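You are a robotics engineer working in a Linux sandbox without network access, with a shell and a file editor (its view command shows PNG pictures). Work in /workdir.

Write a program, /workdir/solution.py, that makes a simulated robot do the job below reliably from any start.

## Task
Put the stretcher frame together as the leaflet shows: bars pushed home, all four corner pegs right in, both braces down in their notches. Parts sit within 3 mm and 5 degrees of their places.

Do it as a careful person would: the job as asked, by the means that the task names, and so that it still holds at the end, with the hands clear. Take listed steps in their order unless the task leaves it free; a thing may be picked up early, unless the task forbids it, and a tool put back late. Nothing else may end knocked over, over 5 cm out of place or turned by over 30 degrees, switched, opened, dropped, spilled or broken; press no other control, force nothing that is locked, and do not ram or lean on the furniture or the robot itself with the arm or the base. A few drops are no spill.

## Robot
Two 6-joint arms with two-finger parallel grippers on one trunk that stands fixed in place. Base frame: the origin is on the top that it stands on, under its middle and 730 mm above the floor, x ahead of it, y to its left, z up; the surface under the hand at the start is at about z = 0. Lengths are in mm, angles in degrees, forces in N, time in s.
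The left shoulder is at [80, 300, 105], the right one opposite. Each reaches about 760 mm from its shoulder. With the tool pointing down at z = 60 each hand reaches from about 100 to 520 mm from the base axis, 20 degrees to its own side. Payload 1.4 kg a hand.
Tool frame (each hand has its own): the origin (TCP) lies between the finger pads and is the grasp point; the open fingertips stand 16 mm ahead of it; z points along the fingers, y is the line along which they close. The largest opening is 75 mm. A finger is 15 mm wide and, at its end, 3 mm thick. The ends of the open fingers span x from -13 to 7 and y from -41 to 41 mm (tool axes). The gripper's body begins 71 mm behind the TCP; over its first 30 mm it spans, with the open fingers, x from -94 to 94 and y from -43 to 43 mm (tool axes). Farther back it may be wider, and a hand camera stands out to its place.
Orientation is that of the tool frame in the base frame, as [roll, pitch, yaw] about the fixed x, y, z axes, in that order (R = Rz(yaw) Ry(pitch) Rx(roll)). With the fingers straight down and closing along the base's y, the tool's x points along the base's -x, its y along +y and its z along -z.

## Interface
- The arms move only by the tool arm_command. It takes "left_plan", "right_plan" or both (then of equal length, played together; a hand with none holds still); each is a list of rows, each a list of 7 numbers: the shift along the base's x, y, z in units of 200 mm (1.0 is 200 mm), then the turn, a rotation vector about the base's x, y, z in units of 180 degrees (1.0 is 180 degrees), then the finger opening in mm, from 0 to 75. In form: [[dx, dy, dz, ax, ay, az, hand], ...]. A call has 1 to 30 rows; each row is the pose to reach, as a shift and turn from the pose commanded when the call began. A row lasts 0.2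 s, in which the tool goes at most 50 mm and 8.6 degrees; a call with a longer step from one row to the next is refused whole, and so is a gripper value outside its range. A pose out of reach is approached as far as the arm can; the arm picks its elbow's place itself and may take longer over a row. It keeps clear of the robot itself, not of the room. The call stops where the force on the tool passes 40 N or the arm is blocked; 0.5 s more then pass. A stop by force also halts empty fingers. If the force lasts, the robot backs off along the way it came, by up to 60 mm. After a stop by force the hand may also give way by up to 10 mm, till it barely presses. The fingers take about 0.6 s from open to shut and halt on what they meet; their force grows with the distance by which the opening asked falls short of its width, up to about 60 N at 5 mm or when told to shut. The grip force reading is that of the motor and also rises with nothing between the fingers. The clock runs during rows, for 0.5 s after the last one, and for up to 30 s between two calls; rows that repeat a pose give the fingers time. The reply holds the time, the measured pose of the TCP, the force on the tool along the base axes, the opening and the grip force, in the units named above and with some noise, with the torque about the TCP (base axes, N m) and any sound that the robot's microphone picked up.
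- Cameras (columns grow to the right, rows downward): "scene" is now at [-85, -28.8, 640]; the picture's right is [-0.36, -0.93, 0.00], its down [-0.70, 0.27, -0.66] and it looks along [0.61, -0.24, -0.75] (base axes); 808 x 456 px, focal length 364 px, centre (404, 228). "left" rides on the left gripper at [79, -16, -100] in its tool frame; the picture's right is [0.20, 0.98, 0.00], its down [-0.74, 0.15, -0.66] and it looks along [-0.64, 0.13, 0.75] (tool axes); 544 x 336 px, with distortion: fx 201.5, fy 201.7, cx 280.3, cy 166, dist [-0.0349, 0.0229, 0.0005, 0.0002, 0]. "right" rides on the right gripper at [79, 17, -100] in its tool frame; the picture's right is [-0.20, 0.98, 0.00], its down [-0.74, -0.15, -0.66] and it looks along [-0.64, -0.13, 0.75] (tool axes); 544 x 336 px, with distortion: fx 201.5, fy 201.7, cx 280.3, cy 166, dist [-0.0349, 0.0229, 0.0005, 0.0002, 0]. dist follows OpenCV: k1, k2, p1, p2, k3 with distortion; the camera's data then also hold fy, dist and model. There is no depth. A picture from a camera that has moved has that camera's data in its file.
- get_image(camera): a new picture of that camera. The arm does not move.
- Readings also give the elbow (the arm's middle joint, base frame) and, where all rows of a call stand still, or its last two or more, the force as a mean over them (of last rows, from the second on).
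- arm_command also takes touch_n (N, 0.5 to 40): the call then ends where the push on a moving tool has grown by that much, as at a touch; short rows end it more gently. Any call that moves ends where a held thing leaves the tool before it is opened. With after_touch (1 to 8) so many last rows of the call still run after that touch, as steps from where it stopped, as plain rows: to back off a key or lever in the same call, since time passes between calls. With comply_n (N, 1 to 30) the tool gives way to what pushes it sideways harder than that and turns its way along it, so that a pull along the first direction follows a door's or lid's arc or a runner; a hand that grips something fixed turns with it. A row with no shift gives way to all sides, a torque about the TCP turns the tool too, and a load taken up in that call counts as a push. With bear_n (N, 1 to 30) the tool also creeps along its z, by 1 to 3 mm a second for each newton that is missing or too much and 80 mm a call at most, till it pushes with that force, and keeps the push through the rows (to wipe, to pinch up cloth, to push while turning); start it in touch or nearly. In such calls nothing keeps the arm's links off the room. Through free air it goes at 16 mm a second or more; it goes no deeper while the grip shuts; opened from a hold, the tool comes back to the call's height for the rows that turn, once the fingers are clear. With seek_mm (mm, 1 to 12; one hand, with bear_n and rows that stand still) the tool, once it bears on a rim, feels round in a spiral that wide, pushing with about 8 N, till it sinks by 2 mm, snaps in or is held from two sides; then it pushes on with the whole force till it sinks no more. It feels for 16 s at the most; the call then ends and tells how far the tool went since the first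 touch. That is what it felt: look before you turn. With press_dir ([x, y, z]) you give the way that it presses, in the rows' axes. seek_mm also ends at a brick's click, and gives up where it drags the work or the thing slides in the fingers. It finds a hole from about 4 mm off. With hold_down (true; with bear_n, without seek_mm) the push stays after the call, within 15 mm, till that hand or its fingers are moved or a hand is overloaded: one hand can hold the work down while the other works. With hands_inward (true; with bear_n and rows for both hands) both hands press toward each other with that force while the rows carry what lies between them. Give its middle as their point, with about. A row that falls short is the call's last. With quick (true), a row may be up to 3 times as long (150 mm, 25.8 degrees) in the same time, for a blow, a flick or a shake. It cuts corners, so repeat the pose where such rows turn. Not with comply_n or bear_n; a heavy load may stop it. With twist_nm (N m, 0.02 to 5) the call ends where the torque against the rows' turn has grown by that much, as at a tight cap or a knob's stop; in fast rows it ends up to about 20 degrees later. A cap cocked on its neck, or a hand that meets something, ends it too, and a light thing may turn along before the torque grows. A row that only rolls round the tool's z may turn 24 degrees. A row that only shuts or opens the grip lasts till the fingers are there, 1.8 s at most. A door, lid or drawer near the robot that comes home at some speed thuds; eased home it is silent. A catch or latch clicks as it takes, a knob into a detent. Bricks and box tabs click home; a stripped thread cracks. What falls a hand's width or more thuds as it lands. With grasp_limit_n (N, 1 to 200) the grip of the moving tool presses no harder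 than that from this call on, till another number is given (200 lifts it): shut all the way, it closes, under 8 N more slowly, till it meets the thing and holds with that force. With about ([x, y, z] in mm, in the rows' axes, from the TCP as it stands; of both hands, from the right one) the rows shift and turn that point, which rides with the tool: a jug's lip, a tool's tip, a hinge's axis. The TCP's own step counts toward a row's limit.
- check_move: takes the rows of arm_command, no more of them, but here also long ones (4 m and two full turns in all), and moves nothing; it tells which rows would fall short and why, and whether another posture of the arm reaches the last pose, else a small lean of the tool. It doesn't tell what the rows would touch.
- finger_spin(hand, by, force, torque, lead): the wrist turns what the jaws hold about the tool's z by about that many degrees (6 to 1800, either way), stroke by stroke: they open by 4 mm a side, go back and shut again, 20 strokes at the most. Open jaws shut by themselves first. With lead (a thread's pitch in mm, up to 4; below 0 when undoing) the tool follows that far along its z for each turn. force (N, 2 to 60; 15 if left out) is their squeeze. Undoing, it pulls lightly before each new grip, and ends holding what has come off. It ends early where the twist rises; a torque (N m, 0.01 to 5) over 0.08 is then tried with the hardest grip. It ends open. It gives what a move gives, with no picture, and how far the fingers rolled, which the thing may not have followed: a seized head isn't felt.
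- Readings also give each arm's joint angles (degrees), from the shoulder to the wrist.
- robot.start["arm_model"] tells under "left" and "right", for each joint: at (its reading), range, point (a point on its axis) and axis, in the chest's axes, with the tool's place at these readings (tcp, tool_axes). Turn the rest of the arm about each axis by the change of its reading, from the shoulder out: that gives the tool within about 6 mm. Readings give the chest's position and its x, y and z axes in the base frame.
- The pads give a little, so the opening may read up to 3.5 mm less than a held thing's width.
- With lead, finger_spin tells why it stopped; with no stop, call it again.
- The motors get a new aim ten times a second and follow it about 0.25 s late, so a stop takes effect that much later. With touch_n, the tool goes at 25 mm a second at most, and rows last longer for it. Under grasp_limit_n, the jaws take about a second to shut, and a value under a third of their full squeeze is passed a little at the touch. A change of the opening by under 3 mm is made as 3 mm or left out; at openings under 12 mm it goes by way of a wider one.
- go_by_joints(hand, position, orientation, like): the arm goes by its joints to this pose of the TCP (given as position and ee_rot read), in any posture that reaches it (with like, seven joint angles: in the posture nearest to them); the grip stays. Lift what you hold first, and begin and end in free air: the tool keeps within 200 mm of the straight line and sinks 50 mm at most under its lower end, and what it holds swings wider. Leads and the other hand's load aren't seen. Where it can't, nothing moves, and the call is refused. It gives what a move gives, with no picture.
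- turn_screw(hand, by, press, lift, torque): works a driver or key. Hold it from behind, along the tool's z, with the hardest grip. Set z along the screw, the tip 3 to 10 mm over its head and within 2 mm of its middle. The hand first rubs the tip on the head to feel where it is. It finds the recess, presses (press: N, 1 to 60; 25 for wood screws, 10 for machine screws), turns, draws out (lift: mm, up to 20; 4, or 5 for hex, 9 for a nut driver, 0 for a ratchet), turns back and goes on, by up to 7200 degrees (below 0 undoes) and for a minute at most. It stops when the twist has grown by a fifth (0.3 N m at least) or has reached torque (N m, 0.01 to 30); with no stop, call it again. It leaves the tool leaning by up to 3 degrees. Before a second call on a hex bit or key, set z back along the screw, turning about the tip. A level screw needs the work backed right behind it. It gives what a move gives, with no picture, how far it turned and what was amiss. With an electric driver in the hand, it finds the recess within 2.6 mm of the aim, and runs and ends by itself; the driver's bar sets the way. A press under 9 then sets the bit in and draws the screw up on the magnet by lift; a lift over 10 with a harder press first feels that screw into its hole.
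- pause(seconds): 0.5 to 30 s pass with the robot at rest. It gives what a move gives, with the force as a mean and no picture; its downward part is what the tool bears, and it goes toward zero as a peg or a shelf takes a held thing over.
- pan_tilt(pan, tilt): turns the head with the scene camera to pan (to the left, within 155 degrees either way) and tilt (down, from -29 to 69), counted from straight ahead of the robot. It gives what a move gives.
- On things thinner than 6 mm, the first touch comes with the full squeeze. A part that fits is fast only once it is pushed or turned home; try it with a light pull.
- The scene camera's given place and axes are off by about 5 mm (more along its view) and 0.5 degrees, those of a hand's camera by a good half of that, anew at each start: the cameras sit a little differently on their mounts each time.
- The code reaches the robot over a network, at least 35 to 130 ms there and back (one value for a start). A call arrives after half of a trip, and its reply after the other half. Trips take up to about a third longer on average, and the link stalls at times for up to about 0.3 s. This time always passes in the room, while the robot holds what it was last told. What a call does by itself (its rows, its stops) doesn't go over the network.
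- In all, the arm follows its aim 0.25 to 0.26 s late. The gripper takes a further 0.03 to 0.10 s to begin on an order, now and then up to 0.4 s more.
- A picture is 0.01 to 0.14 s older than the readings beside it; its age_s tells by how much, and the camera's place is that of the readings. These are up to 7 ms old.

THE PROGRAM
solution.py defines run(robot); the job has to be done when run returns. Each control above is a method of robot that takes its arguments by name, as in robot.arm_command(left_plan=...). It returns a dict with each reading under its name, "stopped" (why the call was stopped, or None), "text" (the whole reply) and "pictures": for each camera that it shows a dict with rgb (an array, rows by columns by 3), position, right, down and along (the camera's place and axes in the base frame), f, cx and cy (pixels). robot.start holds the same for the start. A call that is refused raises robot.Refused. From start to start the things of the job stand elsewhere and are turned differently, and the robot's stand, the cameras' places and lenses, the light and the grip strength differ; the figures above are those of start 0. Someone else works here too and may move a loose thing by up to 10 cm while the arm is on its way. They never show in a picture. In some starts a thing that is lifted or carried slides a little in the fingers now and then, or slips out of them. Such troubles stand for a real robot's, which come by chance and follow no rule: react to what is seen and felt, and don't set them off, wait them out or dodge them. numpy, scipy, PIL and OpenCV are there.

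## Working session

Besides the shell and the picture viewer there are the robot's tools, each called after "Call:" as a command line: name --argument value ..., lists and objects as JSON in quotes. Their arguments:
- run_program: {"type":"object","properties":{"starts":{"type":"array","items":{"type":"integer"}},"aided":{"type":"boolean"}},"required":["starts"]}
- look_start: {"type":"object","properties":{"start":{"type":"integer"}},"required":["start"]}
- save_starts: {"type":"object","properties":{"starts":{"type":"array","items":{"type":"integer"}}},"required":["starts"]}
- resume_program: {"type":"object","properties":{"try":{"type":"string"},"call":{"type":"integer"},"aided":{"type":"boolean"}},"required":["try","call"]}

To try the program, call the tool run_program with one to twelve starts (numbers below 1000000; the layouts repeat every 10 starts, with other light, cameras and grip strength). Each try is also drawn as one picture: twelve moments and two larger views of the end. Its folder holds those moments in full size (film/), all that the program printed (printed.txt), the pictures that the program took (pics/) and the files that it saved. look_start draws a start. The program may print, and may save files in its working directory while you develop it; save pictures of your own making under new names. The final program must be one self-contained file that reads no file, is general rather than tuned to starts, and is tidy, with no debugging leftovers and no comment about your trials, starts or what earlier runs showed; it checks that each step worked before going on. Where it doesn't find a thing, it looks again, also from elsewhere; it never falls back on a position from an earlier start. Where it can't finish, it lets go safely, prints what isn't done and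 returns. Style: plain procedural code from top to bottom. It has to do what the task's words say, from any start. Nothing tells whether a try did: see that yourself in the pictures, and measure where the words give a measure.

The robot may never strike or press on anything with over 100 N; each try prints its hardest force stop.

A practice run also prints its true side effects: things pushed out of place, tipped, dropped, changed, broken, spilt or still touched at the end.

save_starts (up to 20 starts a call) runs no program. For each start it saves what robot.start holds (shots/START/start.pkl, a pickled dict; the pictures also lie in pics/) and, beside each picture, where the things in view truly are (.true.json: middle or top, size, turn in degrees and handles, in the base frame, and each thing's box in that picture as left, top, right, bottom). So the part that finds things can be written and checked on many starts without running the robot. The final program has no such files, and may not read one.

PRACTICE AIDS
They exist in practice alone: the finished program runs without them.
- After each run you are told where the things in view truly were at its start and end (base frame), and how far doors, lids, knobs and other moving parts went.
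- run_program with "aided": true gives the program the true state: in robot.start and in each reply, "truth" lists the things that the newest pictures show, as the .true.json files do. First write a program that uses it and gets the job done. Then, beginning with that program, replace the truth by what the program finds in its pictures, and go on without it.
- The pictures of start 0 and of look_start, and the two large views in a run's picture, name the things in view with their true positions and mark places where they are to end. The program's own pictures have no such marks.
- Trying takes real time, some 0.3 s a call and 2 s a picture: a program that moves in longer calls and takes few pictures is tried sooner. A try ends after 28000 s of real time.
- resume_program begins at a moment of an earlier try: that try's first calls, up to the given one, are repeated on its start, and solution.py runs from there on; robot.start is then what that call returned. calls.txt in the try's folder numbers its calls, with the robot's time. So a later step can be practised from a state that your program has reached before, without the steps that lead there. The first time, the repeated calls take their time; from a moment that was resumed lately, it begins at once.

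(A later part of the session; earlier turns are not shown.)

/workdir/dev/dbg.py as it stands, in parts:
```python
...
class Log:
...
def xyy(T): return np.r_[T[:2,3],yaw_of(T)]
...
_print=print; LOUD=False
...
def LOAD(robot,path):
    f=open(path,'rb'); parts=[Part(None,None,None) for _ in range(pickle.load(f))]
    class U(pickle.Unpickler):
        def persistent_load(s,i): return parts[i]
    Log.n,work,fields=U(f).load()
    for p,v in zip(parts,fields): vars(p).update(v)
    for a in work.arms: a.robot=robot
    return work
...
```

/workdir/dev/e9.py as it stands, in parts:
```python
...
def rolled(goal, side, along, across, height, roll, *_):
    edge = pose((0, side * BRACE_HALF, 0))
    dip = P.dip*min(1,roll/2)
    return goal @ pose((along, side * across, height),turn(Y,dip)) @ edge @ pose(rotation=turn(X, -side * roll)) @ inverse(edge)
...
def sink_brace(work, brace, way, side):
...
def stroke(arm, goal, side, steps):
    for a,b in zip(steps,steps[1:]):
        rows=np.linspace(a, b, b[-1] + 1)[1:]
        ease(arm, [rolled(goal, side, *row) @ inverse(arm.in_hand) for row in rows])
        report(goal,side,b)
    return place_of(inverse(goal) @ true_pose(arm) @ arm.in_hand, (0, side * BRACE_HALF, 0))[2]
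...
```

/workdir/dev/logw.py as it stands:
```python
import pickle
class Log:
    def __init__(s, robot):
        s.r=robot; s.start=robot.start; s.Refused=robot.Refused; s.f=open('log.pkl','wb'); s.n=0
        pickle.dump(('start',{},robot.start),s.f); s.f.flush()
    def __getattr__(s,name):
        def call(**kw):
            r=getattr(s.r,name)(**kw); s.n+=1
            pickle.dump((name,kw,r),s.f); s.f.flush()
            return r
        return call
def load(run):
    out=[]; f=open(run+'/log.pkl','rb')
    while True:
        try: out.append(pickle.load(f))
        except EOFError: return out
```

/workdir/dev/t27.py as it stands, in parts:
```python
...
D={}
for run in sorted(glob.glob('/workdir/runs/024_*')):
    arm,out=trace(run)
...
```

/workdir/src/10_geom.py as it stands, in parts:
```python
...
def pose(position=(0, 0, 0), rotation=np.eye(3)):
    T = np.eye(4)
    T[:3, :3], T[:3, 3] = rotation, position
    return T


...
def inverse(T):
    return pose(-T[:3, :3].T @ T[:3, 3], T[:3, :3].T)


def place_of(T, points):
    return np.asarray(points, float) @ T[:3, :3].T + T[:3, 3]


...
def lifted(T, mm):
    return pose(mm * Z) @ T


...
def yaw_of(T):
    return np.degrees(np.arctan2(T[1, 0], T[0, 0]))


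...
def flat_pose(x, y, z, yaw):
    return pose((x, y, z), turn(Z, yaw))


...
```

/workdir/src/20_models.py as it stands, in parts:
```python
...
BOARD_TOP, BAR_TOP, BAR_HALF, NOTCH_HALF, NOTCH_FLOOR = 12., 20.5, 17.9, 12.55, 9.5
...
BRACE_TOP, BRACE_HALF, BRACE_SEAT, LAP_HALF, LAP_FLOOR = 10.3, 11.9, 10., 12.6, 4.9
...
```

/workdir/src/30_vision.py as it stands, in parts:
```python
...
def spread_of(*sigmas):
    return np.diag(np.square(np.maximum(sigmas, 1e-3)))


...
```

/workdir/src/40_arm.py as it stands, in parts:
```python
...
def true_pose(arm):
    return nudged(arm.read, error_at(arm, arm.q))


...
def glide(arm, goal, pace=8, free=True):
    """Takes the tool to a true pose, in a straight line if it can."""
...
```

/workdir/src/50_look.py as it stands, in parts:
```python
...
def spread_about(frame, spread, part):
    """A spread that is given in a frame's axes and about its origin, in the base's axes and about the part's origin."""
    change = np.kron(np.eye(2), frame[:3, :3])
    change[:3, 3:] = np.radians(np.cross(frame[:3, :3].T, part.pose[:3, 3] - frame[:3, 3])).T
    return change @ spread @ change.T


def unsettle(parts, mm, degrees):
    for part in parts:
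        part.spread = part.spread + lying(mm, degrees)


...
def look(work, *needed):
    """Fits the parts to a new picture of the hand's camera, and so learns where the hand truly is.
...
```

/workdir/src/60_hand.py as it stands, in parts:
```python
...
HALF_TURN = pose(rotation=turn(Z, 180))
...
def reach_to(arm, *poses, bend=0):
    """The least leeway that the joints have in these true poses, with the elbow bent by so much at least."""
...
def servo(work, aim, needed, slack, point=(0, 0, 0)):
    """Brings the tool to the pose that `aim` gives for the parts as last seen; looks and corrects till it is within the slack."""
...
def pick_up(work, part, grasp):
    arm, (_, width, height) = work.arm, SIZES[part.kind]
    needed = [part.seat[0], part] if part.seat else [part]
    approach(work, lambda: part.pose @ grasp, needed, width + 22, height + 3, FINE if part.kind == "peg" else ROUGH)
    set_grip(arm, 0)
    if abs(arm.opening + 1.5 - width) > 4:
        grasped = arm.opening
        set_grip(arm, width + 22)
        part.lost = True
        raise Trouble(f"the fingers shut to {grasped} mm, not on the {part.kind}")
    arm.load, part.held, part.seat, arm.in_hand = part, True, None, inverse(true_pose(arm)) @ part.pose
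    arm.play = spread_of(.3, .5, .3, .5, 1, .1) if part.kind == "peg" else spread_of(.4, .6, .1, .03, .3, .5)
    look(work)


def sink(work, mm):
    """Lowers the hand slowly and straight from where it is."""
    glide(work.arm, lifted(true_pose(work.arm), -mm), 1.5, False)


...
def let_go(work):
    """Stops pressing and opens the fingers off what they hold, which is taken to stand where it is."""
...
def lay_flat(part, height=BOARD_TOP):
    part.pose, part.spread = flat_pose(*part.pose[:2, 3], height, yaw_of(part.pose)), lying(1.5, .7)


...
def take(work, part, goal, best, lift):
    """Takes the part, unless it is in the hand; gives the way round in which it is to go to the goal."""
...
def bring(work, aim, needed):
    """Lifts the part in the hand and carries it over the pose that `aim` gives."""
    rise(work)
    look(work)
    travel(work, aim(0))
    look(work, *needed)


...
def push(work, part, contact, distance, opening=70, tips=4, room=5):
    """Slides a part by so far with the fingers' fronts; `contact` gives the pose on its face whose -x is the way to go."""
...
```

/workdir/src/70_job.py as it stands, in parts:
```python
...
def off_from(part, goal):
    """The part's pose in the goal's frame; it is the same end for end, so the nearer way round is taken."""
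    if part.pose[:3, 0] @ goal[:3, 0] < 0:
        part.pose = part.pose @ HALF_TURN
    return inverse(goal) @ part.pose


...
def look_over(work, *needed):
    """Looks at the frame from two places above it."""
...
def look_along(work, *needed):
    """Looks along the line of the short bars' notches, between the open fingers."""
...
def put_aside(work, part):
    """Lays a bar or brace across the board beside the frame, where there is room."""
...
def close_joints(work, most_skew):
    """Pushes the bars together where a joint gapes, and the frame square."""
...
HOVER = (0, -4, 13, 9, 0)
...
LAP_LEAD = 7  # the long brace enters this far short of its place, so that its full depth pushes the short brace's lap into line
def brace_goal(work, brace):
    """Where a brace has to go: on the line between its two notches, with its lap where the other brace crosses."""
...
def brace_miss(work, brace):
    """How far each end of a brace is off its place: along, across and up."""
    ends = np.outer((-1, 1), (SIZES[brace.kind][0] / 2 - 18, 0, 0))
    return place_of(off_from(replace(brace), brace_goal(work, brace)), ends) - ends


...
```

```bash
cd /workdir && cat dev/t32.py; python3 dev/t32.py 2>&1 | tail -70
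```

```text
import sys,re; sys.path.insert(0,'/workdir/dev')
from dv import *
for run in sorted(glob.glob(sys.argv[1])):
    D=looks_of(run); lines=[l for l in open(run+'/looks.txt') if ' look ' not in l]
    for a,b in zip(lines,lines[1:]):
        if 'long brace' in b and 'hover' in a and ('True' in b or 'False' in b):
            n=int(re.match(r'\[(\d+)\]',a)[1]); r=D[n]; P={p['name']:p for p in r[3]}
            tool=r[2]@inverse(r[4]); ih=inverse(P['lb']['pose'])@tool
            tip=place_of(ih,FINGER[3:5]).mean(0)
            tips=place_of(tool,FINGER[3:5]).mean(0); d=abs((inverse(P['sb']['pose'])@np.r_[tips,1])[1])
            print(run[5:],n,'tip in brace',tip.round(1),'tool x',ih[:3,0].round(2),'dist to sb %.1f'%d,a.split()[2],b.split()[3],len(re.findall(r'\(',b)), re.findall(r'([-\d.]+)\(',b)[:2])
Traceback (most recent call last):
  File "/workdir/dev/t32.py", line 3, in <module>
    for run in sorted(glob.glob(sys.argv[1])):
                                ~~~~~~~~^^^
IndexError: list index out of range
```

```bash
cd /workdir && python3 dev/t32.py '/workdir/runs/02[45]_*' 2>&1 | sed 's#dir/runs/##' | tail -70; cat dev/dv.py; cat dev/t33.py
```

```text
024_start40 456 tip in brace [91.6 -0.   4. ] tool x [ 1.    0.01 -0.01] dist to sb 83.8 1 False 13 ['6.0', '7.2']
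024_start40 481 tip in brace [91.8  0.   4. ] tool x [ 1.    0.01 -0.02] dist to sb 84.3 -1 True 6 ['4.4', '4.5']
024_start40 555 tip in brace [-31.6  -0.1   2.6] tool x [-1.  0.  0.] dist to sb 39.4 -1 True 8 ['5.7', '5.6']
024_start41 626 tip in brace [32.1  0.   4. ] tool x [ 1.   -0.01  0.01] dist to sb 24.8 1 False 13 ['5.0', '4.6']
024_start41 649 tip in brace [32.2 -0.3  4. ] tool x [ 1.   -0.    0.01] dist to sb 25.0 -1 True 9 ['5.0', '4.6']
024_start42 526 tip in brace [30.4  0.   3.3] tool x [ 1.   -0.    0.01] dist to sb 22.9 1 True 9 ['5.0', '4.5']
024_start43 683 tip in brace [32.  -0.   2.9] tool x [ 1.   -0.01  0.01] dist to sb 25.0 1 True 8 ['3.7', '3.4']
024_start44 531 tip in brace [32.1  0.1  4. ] tool x [ 1.   -0.    0.01] dist to sb 24.4 1 False 13 ['5.3', '5.2']
024_start44 553 tip in brace [32.  -0.   3.9] tool x [ 1.   -0.    0.01] dist to sb 24.8 -1 False 2 ['7.9', '10.1']
024_start44 563 tip in brace [32.2  0.1  3.9] tool x [ 1.   -0.    0.01] dist to sb 24.3 1 True 8 ['4.1', '4.5']
024_start46 659 tip in brace [-33.8   0.1   2.5] tool x [-1.    0.    0.01] dist to sb 41.1 1 True 14 ['5.5', '5.3']
024_start47 581 tip in brace [-34.    0.2   3.2] tool x [-1.    0.    0.01] dist to sb 40.9 -1 False 2 ['5.7', '8.2']
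024_start47 590 tip in brace [-34.1   0.5   3.2] tool x [-1.   -0.    0.02] dist to sb 41.2 1 True 13 ['3.9', '3.9']
024_start48 725 tip in brace [32.1 -0.   3.3] tool x [ 1. -0.  0.] dist to sb 25.0 1 True 12 ['5.5', '5.0']
024_start48 745 tip in brace [32.6 -0.1  3.5] tool x [1.   0.   0.03] dist to sb 25.0 -1 False 13 ['2.3', '-0.0']
024_start52 639 tip in brace [-32.7  -0.2   1.3] tool x [-1.    0.    0.01] dist to sb 39.1 -1 False 13 ['6.3', '6.5']
024_start52 665 tip in brace [-32.1   0.1   1.1] tool x [-1.    0.   -0.03] dist to sb 39.0 1 False 2 ['8.2', '10.3']
024_start52 676 tip in brace [-32.3  -0.1   1.2] tool x [-1.    0.   -0.02] dist to sb 37.2 -1 True 14 ['5.7', '6.0']
025_start49 549 tip in brace [32.3 -0.   3. ] tool x [ 1. -0.  0.] dist to sb 24.5 -1 True 9 ['5.1', '4.8']
025_start50 593 tip in brace [-32.4   0.6   3.2] tool x [-1.    0.01  0.01] dist to sb 39.7 1 True 7 ['3.9', '4.0']
025_start51 540 tip in brace [-32.9   0.1   1.5] tool x [-1.  0.  0.] dist to sb 39.1 1 True 7 ['5.3', '5.1']
025_start53 523 tip in brace [-31.9  -0.3   1. ] tool x [-1.    0.    0.01] dist to sb 38.0 1 False 2 ['7.2', '7.6']
025_start53 532 tip in brace [-32.6  -0.5   1.4] tool x [-1.    0.01  0.04] dist to sb 39.0 -1 False 2 ['9.3', '10.7']
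025_start53 543 tip in brace [-33.6  -0.2   1.9] tool x [-1.    0.01  0.08] dist to sb 39.6 1 False 2 ['10.0', '12.3']
025_start53 552 tip in brace [-34.4  -0.3   2.2] tool x [-0.99  0.01  0.1 ] dist to sb 40.0 -1 False 2 ['8.0', '10.0']
025_start53 613 tip in brace [-31.9   0.    2.1] tool x [-1. -0.  0.] dist to sb 39.1 -1 True 13 ['3.8', '4.0']
025_start54 639 tip in brace [-32.4   0.2   4.6] tool x [-1.    0.    0.01] dist to sb 39.1 -1 True 9 ['3.4', '3.7']
025_start55 688 tip in brace [32.3 -0.5  5. ] tool x [ 0.99  0.   -0.17] dist to sb 25.3 1 True 14 ['3.8', '3.6']
025_start56 739 tip in brace [31.1 -0.2  3.8] tool x [ 1. -0.  0.] dist to sb 23.9 1 False 13 ['3.8', '3.3']
025_start56 761 tip in brace [31.1 -0.3  3.8] tool x [ 1. -0.  0.] dist to sb 23.9 -1 False 13 ['4.2', '4.7']
025_start56 781 tip in brace [31.2 -0.3  3.8] tool x [ 1.   -0.    0.01] dist to sb 22.7 1 False 13 ['3.9', '3.6']
025_start56 801 tip in brace [31.2 -0.3  3.8] tool x [1.   0.   0.01] dist to sb 23.8 -1 False 13 ['4.9', '4.7']
025_start56 896 tip in brace [32.6 -0.3  3. ] tool x [ 1. -0.  0.] dist to sb 25.5 1 False 13 ['5.5', '4.9']
025_start56 916 tip in brace [32.5 -0.2  3. ] tool x [ 1.   -0.01 -0.  ] dist to sb 25.4 -1 True 10 ['5.7', '5.5']
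025_start57 569 tip in brace [32.2 -0.5  4.5] tool x [1. 0. 0.] dist to sb 25.1 -1 False 13 ['4.0', '3.9']
025_start57 589 tip in brace [32.3 -0.2  4.6] tool x [1.   0.   0.01] dist to sb 24.0 1 True 8 ['4.0', '4.2']
025_start58 658 tip in brace [30.8 -0.   4. ] tool x [1.   0.   0.01] dist to sb 23.2 1 True 8 ['4.6', '4.2']
025_start59 569 tip in brace [32.4  0.1  2.1] tool x [ 1. -0.  0.] dist to sb 25.4 -1 True 8 ['4.6', '4.8']
025_start65 546 tip in brace [32.3 -0.   3.7] tool x [ 1.   -0.01  0.01] dist to sb 24.5 1 True 8 ['3.7', '3.5']
import sys,glob,json,pickle
sys.path.insert(0,'/workdir/dev')
from logw import load
for f in sorted(glob.glob('/workdir/src/[0-9]*.py')): exec(compile(open(f).read(),f,'exec'))
np.set_printoptions(precision=2,suppress=True,linewidth=220)
def truth_parts(things,spread=None):
    P=[]
    for t in things:
        c=t['centre']; n=t['name']; y=t['yaw']; sp=lying(.5,.4) if spread is None else spread.copy()
        k={'long stretcher bar':'long bar','short stretcher bar':'short bar','short cross brace':'short brace','long cross brace':'long brace','corner peg':'peg','peg holder':'holder','work board':'board'}.get(n)
        if k is None: continue
        if k in('short bar','holder'): y+=90
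        z={'board':0,'peg':34.5}.get(k,12)
        P.append(Part(k,flat_pose(c[0],c[1],z,y),lying(.001,.001) if k=='board' else sp))
    P.sort(key=lambda p:p.kind!='board')
    return P
def tool(r,h): return pose(r[h+'_position'],Rotation.from_euler('xyz',r[h+'_ee_rot'],degrees=True).as_matrix())
def overlay(view,s=3,extra=None):
    im=cv2.resize(view.rgb.astype(np.uint8)[:,:,::-1],None,fx=s,fy=s,interpolation=cv2.INTER_CUBIC)
    m=cv2.resize(view.hidden,None,fx=s,fy=s,interpolation=cv2.INTER_NEAREST)>0
    im[m]=im[m]//2+np.array([60,0,40],np.uint8)
    if hasattr(view,'debug'):
        samples,offsets,match,motion,step,good=view.debug
        px=samples.pixels+samples.normals*(motion@step)[:,None]
        for p,g,w in zip(px,good,samples.weight):
            cv2.circle(im,tuple(np.round(((p+.5)*s-.5)*8).astype(int)),8 if s<3 else 11,((0,200,0) if w>.5 else (200,200,0)) if g else (0,0,255),-1,cv2.LINE_AA,3)
    return im
def looks_of(run):
    f=open(run+'/looks.pkl','rb'); D={}
    while True:
        try: r=pickle.load(f)
        except EOFError: break
        if r[1]['rgb'].ndim<3: r[1]['rgb']=cv2.imdecode(r[1]['rgb'],1)
        D[r[0]]=r
    return D
import sys,re; sys.path.insert(0,'/workdir/dev')
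from dv import *
import dv
def parts_of(r):
    return [Part(p['kind'],p['pose'].copy(),p['spread'].copy(),held=p['held']) for p in r[3]]
def first_grasps(run,kind):
    D=looks_of(run); was=False
    for n in sorted(D):
        r=D[n]; held=[p for p in r[3] if p['held']]
        if held and not was and held[0]['kind']==kind and held[0]['pose'][2,3]<15: yield n,r
        was=bool(held)
if __name__=='__main__':
  for kind in sys.argv[2:]:
    R=[]
    for run in sorted(glob.glob(sys.argv[1])):
      for n,r in first_grasps(run,kind):
        P=parts_of(r); b=[p for p in P if p.held][0]; tool=r[2]@inverse(r[4])
        if (inverse(b.pose)@tool)[0,0]>0: b.pose=b.pose@HALF_TURN
        flat=flat_pose(*b.pose[:2,3],12,yaw_of(b.pose)); out=[]
        for zs in (.1,3):
            Q=[replace(p) for p in P]; q=[p for p in Q if p.held][0]; q.pose=flat.copy(); q.spread=spread_about(tool,spread_of(.4,2,zs,.03,3,2),q)
            view=make_view(r[1],r[2]); hide_gripper(view,r[4],r[5])
            fit(view,Q,spread_of(.3,.3,.3,.1,.1,.1),tool[:3,3],False)
            o=inverse(flat)@q.pose; ih=inverse(q.pose)@view.camera@inverse(r[4])
            out+=[-np.degrees(o[2,0]),place_of(o,(-32,0,0))[2]]
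        out+=[ih[1,3],np.degrees(ih[0,1])]
        R.append(out); print(run[5:],n,kind,'dip,z | dip,z | y, yaw in hand',np.array(out),round(q.seen),'tips',place_of(ih,FINGER[3:5]).mean(0))
    print(np.mean(R,0),np.std(R,0))
```

```bash
cd /workdir && cat > dev/e10.py <<'EOF'

CK='__CK__'
LOUD=False
class TLog(Log):
    def __getattr__(s,name):
        call=Log.__getattr__(s,name)
        def c(**kw):
            r=call(**kw)
            if 'truth' in r: TLog.truth=r['truth']
            return r
        return c
def truth_of(name):
    t=TLog.truth
    t=t['things'] if isinstance(t,dict) else t
    return [(x['centre'][2],x['tilt'],x['foot_top_z']) for x in t if x['name']==name]
def run(robot):
    robot=TLog(robot); work=LOAD(robot,CK); arm=work.arm
    brace=work.braces[1]
    look_over(work)
    for k,(away,side) in enumerate([(1,1),(-1,1),(1,-1),(-1,-1)]*2):
        way = take(work, brace, brace_goal(work, brace), -32, 40)
        arm.play = spread_of(.4, .6, .1, .03, .03, .5)
        if inverse(arm.in_hand)[0, 3]*away > 0:
            arm.in_hand, way = arm.in_hand @ HALF_TURN, way @ HALF_TURN
            side=-side
        p0=np.degrees(inverse(arm.in_hand)[2,0])
        hover = lambda side: rolled(brace_goal(work, brace) @ way, side, *HOVER) @ inverse(arm.in_hand)
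        bring(work, lambda mm: hover(side), [])
        t0=truth_of('long cross brace')
        ok=sink_brace(work,brace,way,side)
        line=open('looks.txt').read().splitlines()[-1]
        _print('=>',away,side,ok,t0,truth_of('long cross brace'),'inhand pitch %.1f %.1f'%(p0,np.degrees(inverse(arm.in_hand)[2,0])),line[line.index('moved'):][:200])
        sink(work,-15)
        put_aside(work,brace)
        look_over(work); close_joints(work,1.8)
EOF
sed -i 's/else spread_of(.4, .6, .1, .03, .3, .5)/else spread_of(.4, .6, .1, .03, .03, .5)/' src/60_hand.py && grep -n "arm.play =" src/60_hand.py && ./mkr e10 025_start53 497
```

```text
115:    arm.play = spread_of(.3, .5, .3, .5, 1, .1) if part.kind == "peg" else spread_of(.4, .6, .1, .03, .03, .5)
```

Call:
resume_program --try "025_start53" --call 497 --aided true

```text
start 53: the program ran to its end; ended at 1691 s after 521 calls; force stops 0; side effects: none; picture: runs/028_start53/film.png
truly, at the start (base frame, mm): long stretcher bar middle [250.0, -305.0, 23.0], turned 90.0 degrees; long stretcher bar middle [375.0, -680.0, 23.0], turned -179.0 degrees; short stretcher bar middle [385.0, -530.0, 23.0], turned 88.0 degrees; short stretcher bar middle [365.0, -80.0, 23.0], turned 92.0 degrees; short cross brace middle [375.0, -605.0, 18.0], turned 180.0 degrees; long cross brace middle [375.0, -5.0, 18.0], turned 180.0 degrees; corner peg middle [460.0, 80.0, 32.0], turned 90.0 degrees; corner peg middle [410.0, 80.0, 32.0], turned 90.0 degrees; corner peg middle [360.0, 80.0, 32.0], turned 90.0 degrees; corner peg middle [310.0, 80.0, 32.0], turned 90.0 degrees; work board middle [375.0, -305.0, 6.0], turned 90.0 degrees; peg holder middle [385.0, 80.0, 24.0], turned 90.0 degrees
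truly, at the end (base frame, mm): long stretcher bar middle [249.0, -300.0, 23.0], turned 90.0 degrees; long stretcher bar middle [454.0, -299.0, 23.0], turned 90.0 degrees; short stretcher bar middle [352.0, -432.0, 23.0], turned 90.0 degrees; short stretcher bar middle [351.0, -167.0, 23.0], turned 90.0 degrees; short cross brace middle [352.0, -300.0, 28.0], turned -180.0 degrees; long cross brace middle [376.0, -84.0, 18.0], turned 180.0 degrees; corner peg middle [454.0, -167.0, 30.0], turned 73.0 degrees; corner peg middle [250.0, -432.0, 30.0], turned 15.0 degrees; corner peg middle [249.0, -167.0, 30.0], turned 75.0 degrees; work board middle [375.0, -305.0, 6.0], turned 90.0 degrees; peg holder middle [387.0, 81.0, 24.0], turned 90.0 degrees; leaflet middle [65.0, -661.0, 133.0], turned 95.0 degrees
=> 1 1 False [(66.0, 9, [57.0, 74.0])] [(33.0, 2, [23.0, 44.0])] inhand pitch -0.1 -0.1 moved [-0.2  0.3 -0.2] 5.2(-1) 5.0(-7) 5.5(-5) 4.5(-4) 4.1(-2) 4.2(0) 4.1(5) 4.1(7) 5.3(6) 4.4(3) 4.4(2) 4.6(1) 4.6(-1)
=> -1 1 False [(60.0, 10, [39.0, 82.0])] [(38.0, 4, [31.0, 44.0])] inhand pitch -0.1 -0.0 moved [ 0.8  0.9 -0.4] 10.2(-1) 12.0(-7)
=> 1 -1 False [(65.0, 9, [58.0, 73.0])] [(38.0, 3, [31.0, 44.0])] inhand pitch 0.1 0.1 moved [-0.1 -0.1  0. ] 7.3(-0) 9.0(-7)
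=> -1 1 True [(67.0, 9, [59.0, 76.0])] [(28.0, 0, [22.0, 34.0])] inhand pitch -0.2 -0.2 moved [-4.   1.  -0.2] 4.5(-1) 3.9(-7) 4.4(-6) 4.4(-6) 4.2(-4) 4.3(-2) 4.5(-1) 3.6(4) 3.9(3) 3.9(3) 4.0(1) 4.1(-2) 0.6(-5) -1.0(2)
=> 1 1 True [(64.0, 9, [49.0, 78.0])] [(28.0, 1, [22.0, 33.0])] inhand pitch -0.1 -0.1 moved [1.9 0.6 0. ] 7.1(-0) 7.0(-6) 7.8(-4) 6.2(-3) 6.4(-0) 3.8(2) 2.0(0)
=> -1 -1 True [(66.0, 9, [58.0, 73.0])] [(28.0, 0, [22.0, 33.0])] inhand pitch -0.1 -0.2 moved [ 7.5 -0.3  0. ] 5.4(-0) 5.4(-7) 5.8(-4) 4.8(-3) 4.9(-1) 5.0(0) 5.1(1) 3.0(6) 0.7(1)
=> 1 -1 False [(64.0, 10, [48.0, 80.0])] [(38.0, 4, [31.0, 44.0])] inhand pitch -0.1 -0.1 moved [-0.4 -0.2  0. ] 9.4(0) 11.1(-6)
=> -1 1 False [(67.0, 9, [59.0, 75.0])] [(33.0, 3, [24.0, 42.0])] inhand pitch 0.1 0.1 moved [-0.6  0.1  0. ] 4.5(-1) 4.1(-8) 4.4(-7) 4.3(-5) 4.5(-4) 4.3(-3) 4.5(-0) 3.7(5) 4.0(4) 4.2(3) 4.3(1) 4.1(-1) 3.7(-4)
```

```bash
cd /workdir && sed -i 's/else spread_of(.4, .6, .1, .03, .03, .5)/else spread_of(.4, .6, .1, .03, .3, .5)/' src/60_hand.py && cat > dev/e11.py <<'EOF'

CK='__CK__'
LOUD=False
class TLog(Log):
    def __getattr__(s,name):
        call=Log.__getattr__(s,name)
        def c(**kw):
            r=call(**kw)
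            if 'truth' in r: TLog.truth=r['truth']
            return r
        return c
def truth_of(name):
    t=TLog.truth
    t=t['things'] if isinstance(t,dict) else t
    return [(x['centre'][2],x['tilt'],x['foot_top_z']) for x in t if x['name']==name]
HOVER = (0, -5, 13, 18, 0)
ENTER = [HOVER, (0, -5, 4, 18, 7), (0, 3, 3.5, 18, 6), (0, 6, 3, 12, 6), (0, 8, 3, 4, 8), (0, 9, 3, 0, 5)]
def sink_brace(work, brace, way, side):
    arm, lead = work.arm, pose((-LAP_LEAD * (brace.kind == "long brace"), 0, 0))
    hover = lambda mm: lifted(rolled(brace_goal(work, brace) @ way @ lead, side, *HOVER), mm) @ inverse(arm.in_hand)
    glide(arm, hover(3), 4)
    look(work)
    servo(work, lambda: hover(0), [], (1.3, 1.3, 1.5, 1, .6, .45), arm.in_hand[:3, 3])
    t0=truth_of('long cross brace')
    goal = brace_goal(work, brace) @ way
    h=stroke(arm, goal @ lead, side, ENTER)
    dragged = pose((true_pose(arm) @ arm.in_hand - goal @ lead)[:3, 3] * (1, 1, 0))
    for part in work.bars + work.braces[:work.braces.index(brace)]:
        part.pose = dragged @ part.pose
    unsettle(work.bars + work.braces, 2.5, .7)
    look(work)
    _print('  hover',t0,'h %.1f'%h,'dragged',dragged[:2,3], brace_miss(work, brace).ravel(), 'frame moved', xyy(inverse(goal) @ brace_goal(work, brace) @ way),truth_of('long cross brace'))
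    return True
def leave(work, brace):
    let_go(work)
    lay_flat(brace, BOARD_TOP + BRACE_SEAT+5)
    brace.spread = spread_about(brace.pose, spread_of(1.5, .8, 3, 1, 1.2, .4), brace)
    look_over(work, brace)
    _print('  left',brace_miss(work, brace).ravel(),truth_of('long cross brace'))
def nudge(work, brace):
    off=off_from(brace,brace_goal(work,brace))[0,3]; s=np.sign(off)
    end=lambda: flat_pose(*place_of(brace.pose,(s*149,0,0))[:2],BOARD_TOP,yaw_of(brace_goal(work,brace))+90-90*s)
    push(work,brace,end,abs(off)+3.5,8,NOTCH_FLOOR+4)
    unsettle(work.bars + work.braces, 1.5, .5)
    lay_flat(brace, BOARD_TOP + BRACE_SEAT+2)
    brace.spread = spread_about(brace.pose, spread_of(1.5, .8, 3, 1, 1.2, .4), brace)
    look_over(work, brace)
    a=brace_miss(work, brace).ravel()
    look_along(work, brace)
    _print('  nudged',a,brace_miss(work, brace).ravel(),truth_of('long cross brace'))
def run(robot):
    robot=TLog(robot); work=LOAD(robot,CK); arm=work.arm
    brace=work.braces[1]
    look_over(work)
    for k,(away,side) in enumerate([(-1,1),(-1,-1),(-1,1),(-1,-1),(1,1),(1,-1)]):
        way = take(work, brace, brace_goal(work, brace), -32, 40)
        if inverse(arm.in_hand)[0, 3]*away > 0:
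            arm.in_hand, way = arm.in_hand @ HALF_TURN, way @ HALF_TURN
            side=-side
        lap = (inverse(brace_goal(work, brace) @ way) @ work.braces[0].pose)[1, 3]
        hover = lambda side: rolled(brace_goal(work, brace) @ way, side, *HOVER) @ inverse(arm.in_hand)
        _print('=>',Log.n,away,side,'lap %.1f'%(side*lap),'reach %.1f'%reach_to(arm,hover(side)))
        if reach_to(arm,hover(side))<1: side=-side
        bring(work, lambda mm: hover(side), [])
        sink_brace(work,brace,way,side)
        leave(work,brace)
        nudge(work,brace)
        put_aside(work,brace)
        look_over(work); close_joints(work,1.8)
EOF
./mkr e11 025_start53 497
```

```text
(no output)
```

Call:
resume_program --try "025_start53" --call 497 --aided true

```text
start 53: the program crashed; ended at 987 s after 109 calls; force stops 0; side effects: none; picture: runs/029_start53/film.png
truly, at the start (base frame, mm): long stretcher bar middle [250.0, -305.0, 23.0], turned 90.0 degrees; long stretcher bar middle [375.0, -680.0, 23.0], turned -179.0 degrees; short stretcher bar middle [385.0, -530.0, 23.0], turned 88.0 degrees; short stretcher bar middle [365.0, -80.0, 23.0], turned 92.0 degrees; short cross brace middle [375.0, -605.0, 18.0], turned 180.0 degrees; long cross brace middle [375.0, -5.0, 18.0], turned 180.0 degrees; corner peg middle [460.0, 80.0, 32.0], turned 90.0 degrees; corner peg middle [410.0, 80.0, 32.0], turned 90.0 degrees; corner peg middle [360.0, 80.0, 32.0], turned 90.0 degrees; corner peg middle [310.0, 80.0, 32.0], turned 90.0 degrees; work board middle [375.0, -305.0, 6.0], turned 90.0 degrees; peg holder middle [385.0, 80.0, 24.0], turned 90.0 degrees
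truly, at the end (base frame, mm): long stretcher bar middle [249.0, -303.0, 23.0], turned 90.0 degrees; long stretcher bar middle [453.0, -303.0, 23.0], turned 90.0 degrees; short stretcher bar middle [351.0, -435.0, 23.0], turned 90.0 degrees; short stretcher bar middle [351.0, -171.0, 23.0], turned 90.0 degrees; short cross brace middle [351.0, -303.0, 28.0], turned -180.0 degrees; long cross brace middle [376.0, -84.0, 18.0], turned 180.0 degrees; corner peg middle [453.0, -435.0, 30.0], turned 27.0 degrees; corner peg middle [453.0, -171.0, 30.0], turned 62.0 degrees; corner peg middle [249.0, -435.0, 30.0], turned 9.0 degrees; corner peg middle [249.0, -171.0, 30.0], turned 64.0 degrees; peg holder middle [387.0, 81.0, 24.0], turned 90.0 degrees; work board middle [375.0, -305.0, 6.0], turned 90.0 degrees
=> 511 -1 -1 lap -0.8 reach 13.0
  hover [(40.0, 18, [28.0, 53.0])] h 12.8 dragged [-1.1 -0.8] [ 7.4 -1.4 11.1  7.3 -0.2 16.6] frame moved [-0.4  1.1  0. ] [(38.0, 1, [32.0, 44.0])]
  left [ 6.7 -0.8  7.6  6.7 -0.7  7.3] [(36.0, 15, [27.0, 44.0])]
  nudged [-0.8  0.4  6.2 -0.8 -0.   6.5] [-0.6  0.3  6.2 -0.6 -0.   6.6] [(34.0, 11, [27.0, 42.0])]
=> 605 -1 1 lap -0.1 reach 32.9
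Traceback (most recent call last):
  File "solution.py", line 1867, in run
    bring(work, lambda mm: hover(side), [])
    ~~~~~^^^^^^^^^^^^^^^^^^^^^^^^^^^^^^^^^^
  File "solution.py", line 1150, in bring
    rise(work)
    ~~~~^^^^^^
  File "solution.py", line 994, in rise
    glide(work.arm, high, 4 if work.arm.load else 8)
    ~~~~~^^^^^^^^^^^^^^^^^^^^^^^^^^^^^^^^^^^^^^^^^^^
  File "solution.py", line 683, in glide
    follow(arm, path, free)
    ~~~~~~^^^^^^^^^^^^^^^^^
  File "solution.py", line 630, in follow
    send(arm, aims, rest)
    ~~~~^^^^^^^^^^^^^^^^^
  File "solution.py", line 601, in send
    raise Trouble(f"the {arm.hand} arm stopped: {reply['stopped']}")
<run_path>.Trouble: the right arm stopped: what it held has slipped out
```

```bash
cd /workdir && cat runs/029_start53/looks.txt | cut -c1-200; ls runs/029_start53/ov; cat dev/mont.py
```

```text
  [499] look [ 0.3 -0.7 -0.6 -0.  -0.2  0.1] bd:41/1.0 B:43/1.0 A:81/1.0 S0:119/1.0 lb:103/1.0 S1:114/0.8 sb:69/0.8 p0:15/1.0 p1:17/1.0 p2:36/1.0 p3:34/1.0
  [501] look [-0.9 -0.2  0.4  0.2  0.1  0.1] bd:51/1.0 B:92/1.0 A:88/1.0 S0:148/1.0 S1:108/1.0 sb:51/0.9 p1:21/1.0 p2:36/1.0
[501] frame A [ 261.6 -301.8  -89.9] S0 [-0.12, -0.12, -0.08] S1 [-0.36, -1.0, -0.02] B [0.54, -0.04, -0.12] sb [-1.02, -0.41, -0.22]
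  [503] look [-0.5 -0.2  1.3  0.2 -0.3 -0.2] bd:55/1.0 B:88/1.0 A:21/1.0 S0:180/1.0 lb:186/1.0 sb:66/1.0 h:96/0.8 p1:17/1.0
  [505] look [-1.2 -0.2  0.3 -0.1  0.1  0.1] bd:55/1.0 B:100/1.0 S0:166/1.0 lb:193/1.0 sb:35/0.9 h:114/1.0 p1:17/1.0
  [507] look [ 0.1  0.2 -0.2  0.  -0.   0. ] bd:52/1.0 B:95/1.0 S0:161/1.0 lb:195/1.0 sb:29/0.9 h:114/0.9 p1:23/1.0
  [509] look [-0.  -0.2  0.2 -0.  -0.1  0. ] bd:49/1.0 B:88/1.0 S0:154/1.0 lb:194/1.0 sb:23/0.9 h:110/0.9 p1:25/1.0
  [511] look [ 0.  -0.   0.1 -0.   0.1 -0.1] bd:52/1.0 B:98/1.0 S0:151/1.0 lb:125/1.0 sb:23/0.8 h:119/0.9 p1:25/1.0
  [513] look [ 0.2  0.1 -1.   0.1 -0.  -0.1] bd:57/1.0 B:102/1.0 A:18/1.0 S0:181/1.0 lb:113/1.0 sb:60/0.9 h:112/0.9 p1:22/1.0
  [515] look [ 2.8  0.4  0.5 -0.1 -0.3  0.2] bd:57/1.0 B:151/1.0 A:133/1.0 lb:117/0.9 sb:114/0.9
  [517] look [ 0.6  0.4 -0.2 -0.1  0.   0.1] B:144/1.0 A:88/1.0 lb:117/1.0 S1:15/0.9 sb:131/1.0
  [523] look [-0.   0.2  0.1  0.1  0.   0. ] B:143/1.0 A:90/1.0 lb:120/1.0 S1:12/0.7 sb:134/1.0
  [526] look [-0.5  0.2  0.4  0.1  0.   0.1] bd:63/1.0 B:153/1.0 A:179/1.0 lb:117/1.0 sb:124/1.0
  [531] look [-0.6 -1.  -0.7  0.1 -0.2  0.1] bd:42/1.0 B:42/1.0 A:85/1.0 S0:93/1.0 lb:172/1.0 S1:98/1.0 sb:59/0.7 p0:15/1.0 p1:13/1.0 p2:36/1.0 p3:34/1.0
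  [533] look [-0.6 -0.7  0.2  0.   0.   0.1] bd:54/1.0 B:91/1.0 A:96/1.0 S0:113/1.0 lb:164/1.0 S1:79/0.9 sb:31/0.9 p1:21/1.0 p2:36/1.0
[533] frame A [ 261.1 -302.3  -89.9] S0 [-0.48, 0.07, 0.01] S1 [-0.3, -1.02, -0.1] B [0.22, 0.26, -0.01] sb [-0.89, -0.03, -0.06] lb [6.77, -1.12, 0.05]
  [535] look [-0.1  0.1  0.3 -0.   0.5 -0. ] bd:72/1.0 B:35/1.0 A:88/1.0 lb:47/1.0 S1:175/1.0 p0:37/1.0 p2:36/1.0
  [540] look [ 0.6 -0.5 -0.5  0.1 -0.2  0.1] bd:69/1.0 B:36/1.0 A:92/1.0 lb:42/1.0 S1:202/1.0 p0:37/1.0 p2:43/1.0
  [542] look [-1.1 -0.1  0.1 -0.   0.1 -0. ] bd:65/1.0 B:23/1.0 A:91/1.0 lb:41/1.0 S1:209/1.0 p0:35/1.0 p2:40/1.0
  [548] look [ 0.2 -0.4 -0.6 -0.2 -0.1  0.1] bd:58/1.0 B:25/1.0 A:91/1.0 lb:43/1.0 S1:213/1.0 p0:33/1.0 p2:42/1.0
  [550] look [ 0.   0.4 -0.   0.1 -0.1 -0. ] bd:58/1.0 B:24/1.0 A:92/1.0 lb:42/1.0 S1:212/1.0 p0:35/1.0 p2:43/1.0
  [555] look [-0.8 -2.  -0.7  0.1 -0.2  0.2] bd:58/1.0 B:91/1.0 A:98/1.0 S0:112/1.0 lb:160/0.9 S1:68/1.0 sb:30/0.8 p1:21/1.0 p2:36/1.0
  [557] look [-1.1 -1.1  0.6  0.1  0.   0.1] bd:42/1.0 B:43/1.0 A:115/1.0 S0:88/1.0 lb:169/0.9 S1:93/0.7 sb:56/0.8 p0:15/1.0 p1:16/1.0 p2:34/1.0 p3:35/1.0
[557] frame A [ 261.1 -302.3  -89.9] S0 [-0.24, 0.1, 0.04] S1 [-0.32, -0.07, -0.05] B [0.03, 0.04, -0.03] sb [-0.44, 0.03, -0.02] lb [-0.83, -0.07, -0.12]
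  [559] look [-0.2 -1.7 -0.5 -0.1  0.1 -0.1] bd:58/1.0 B:99/1.0 A:138/1.0 S0:59/1.0 lb:53/1.0 S1:47/1.0 sb:81/1.0 p2:15/0.9 p3:36/1.0
[559] frame A [ 261.2 -302.4  -90. ] S0 [-0.46, 0.29, 0.08] S1 [-0.28, 0.21, 0.04] B [-0.35, 0.28, -0.0] sb [-0.21, 0.51, 0.05] lb [-1.06, -0.23, -0.04]
  [561] look [ 1.4  0.   0.1  0.  -0.1  0.1] bd:61/1.0 B:135/1.0 A:139/1.0 lb:108/1.0 S1:46/0.7 sb:111/1.0
  [565] look [-0.4  0.4 -0.6  0.   0.1  0.1] bd:63/1.0 B:130/1.0 A:151/1.0 lb:107/1.0 S1:43/1.0 sb:117/1.0
  [567] look [ 0.6 -0.2 -0.2 -0.  -0.1 -0. ] bd:63/1.0 B:132/1.0 A:151/1.0 lb:107/1.0 S1:43/1.0 sb:121/1.0
  [569] look [-0.3 -0.   0.6  0.1  0.  -0. ] bd:42/1.0 B:125/1.0 A:131/1.0 lb:110/1.0 S1:39/0.9 sb:121/0.9
  [571] look [ 0.2 -0.4  0.5  0.  -0.   0.1] B:123/1.0 A:95/1.0 lb:164/1.0 S1:28/1.0 sb:108/0.9
  [573] look [ 0.2 -0.3  0.1  0.   0.  -0. ] B:144/1.0 A:104/1.0 lb:116/1.0 sb:126/1.0
  [575] look [ 0.1  0.1 -0.6  0.  -0.   0.1] bd:64/1.0 B:153/1.0 A:148/1.0 lb:117/1.0 sb:110/0.9 p0:13/1.0
  [577] look [-0.  -1.3  0.9  0.2 -0.2  0.1] bd:16/1.0 B:117/1.0 A:38/0.7 S0:177/1.0 lb:115/1.0 S1:25/1.0 sb:129/1.0 h:84/1.0 p0:24/1.0
  [581] look [ 0.8 -0.4 -0.3 -0.1 -0.2  0. ] B:124/1.0 A:23/1.0 S0:200/1.0 lb:118/1.0 S1:13/1.0 sb:117/1.0 h:80/1.0 p0:27/1.0
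  [583] look [-0.7 -0.9  0.1 -0.1  0.1  0.1] B:128/1.0 A:29/1.0 S0:217/1.0 lb:119/1.0 sb:105/1.0 h:56/0.9
  [588] look [-0.2 -0.6 -0.6  0.1 -0.1  0.1] bd:16/1.0 B:109/1.0 A:44/0.5 S0:172/1.0 lb:185/1.0 S1:22/1.0 sb:127/1.0 h:83/1.0 p0:25/1.0
  [588] look [-0.2 -0.6 -0.6  0.1 -0.1  0.1] bd:16/1.0 B:109/1.0 A:44/0.6 S0:172/1.0 lb:185/1.0 S1:22/1.0 sb:127/1.0 h:83/1.0 p0:25/1.0
  [588] look [-0.2 -0.6 -0.6  0.1 -0.1  0.1] bd:16/1.0 B:109/1.0 A:46/0.6 S0:178/1.0 lb:185/1.0 S1:22/1.0 sb:127/1.0 h:83/1.0 p0:25/1.0
  [590] look [ 0.2 -1.6 -0.2  0.   0.   0.1] bd:53/1.0 B:41/1.0 A:173/0.4 S0:130/0.9 lb:181/1.0 S1:105/1.0 sb:48/0.8 p0:15/1.0 p1:17/1.0 p2:34/0.1 p3:34/0.0
  [590] look [ 0.2 -1.6 -0.1  0.   0.   0.1] bd:52/1.0 B:41/1.0 A:180/0.6 S0:120/1.0 lb:181/1.0 S1:105/1.0 sb:57/0.9 p0:15/1.0 p1:17/1.0 p2:33/0.1 p3:34/0.0
  [590] look [ 0.4 -1.3 -0.2  0.   0.1  0. ] bd:52/1.0 B:41/1.0 A:176/0.9 S0:120/1.0 lb:181/1.0 S1:118/1.0 sb:51/0.9 p0:15/1.0 p1:17/1.0 p2:36/0.1 p3:34/0.1
  [592] look [-0.4 -0.2  0.3  0.1  0.  -0. ] bd:47/1.0 B:91/1.0 A:95/1.0 S0:150/1.0 lb:87/1.0 S1:108/1.0 sb:52/0.9 p1:21/1.0 p2:36/1.0
[592] frame A [ 261.4 -302.1  -90. ] S0 [0.27, -0.02, -0.11] S1 [-0.34, -0.36, 0.02] B [-0.07, 0.08, -0.13] sb [-0.06, 0.07, -0.02]
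[592] gaps [ 0.2 -0.3  0.4  0.4] [ 0.3  0.1 -0.3  0.1] -0.1 12.8(-1)
  [594] look [-0.3  0.6  0.9  0.1 -0.1  0. ] bd:20/1.0 B:93/1.0 S0:160/1.0 lb:187/1.0 S1:26/1.0 sb:130/1.0 h:88/1.0 p0:25/1.0
  [599] look [ 0.6  0.2 -0.   0.1  0.  -0. ] B:121/1.0 A:19/0.8 S0:181/1.0 lb:194/1.0 sb:113/1.0 h:71/1.0 p0:22/1.0
  [601] look [-0.  -1.1 -0.3 -0.2  0.   0. ] B:119/1.0 A:17/0.9 S0:189/1.0 lb:193/1.0 sb:109/1.0 h:62/1.0 p0:17/1.0
  [603] look [-0.4  0.3  0.2  0.1  0.1 -0. ] B:116/1.0 A:14/1.0 S0:186/1.0 lb:193/1.0 sb:102/1.0 h:56/1.0
  [605] look [ 0.3 -0.1  0.1 -0.   0.  -0. ] B:127/1.0 A:14/1.0 S0:200/1.0 lb:121/1.0 sb:103/1.0 h:56/1.0
0499.jpg
0501.jpg
0503.jpg
0505.jpg
0507.jpg
0509.jpg
0511.jpg
0513.jpg
0515.jpg
0517.jpg
0523.jpg
0526.jpg
0531.jpg
0533.jpg
0535.jpg
0540.jpg
0542.jpg
0548.jpg
0550.jpg
0555.jpg
0557.jpg
0559.jpg
0561.jpg
0565.jpg
0567.jpg
0569.jpg
0571.jpg
0573.jpg
0575.jpg
0577.jpg
0581.jpg
0583.jpg
0588.jpg
0590.jpg
0592.jpg
0594.jpg
0599.jpg
0601.jpg
0603.jpg
0605.jpg
import sys
from PIL import Image, ImageDraw
import os
out=sys.argv[1]; cols=int(sys.argv[2]); sc=float(sys.argv[3]); fs=sys.argv[4:]
ims=[Image.open(f).convert('RGB') for f in fs]
ims=[im.resize((int(im.width*sc),int(im.height*sc)),Image.LANCZOS) for im in ims]
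w=max(i.width for i in ims); h=max(i.height for i in ims)
W=Image.new('RGB',(w*cols,h*((len(ims)+cols-1)//cols)))
for n,im in enumerate(ims):
    ImageDraw.Draw(im).text((3,3),os.path.basename(fs[n]),fill=(255,0,0))
    W.paste(im,((n%cols)*w,(n//cols)*h))
W.save(out)
```

```bash
cd /workdir && python3 dev/mont.py tmp/m.png 2 .85 runs/029_start53/ov/{0523,0526,0531,0533,0559,0590}.jpg
```

```text
(no output)
```

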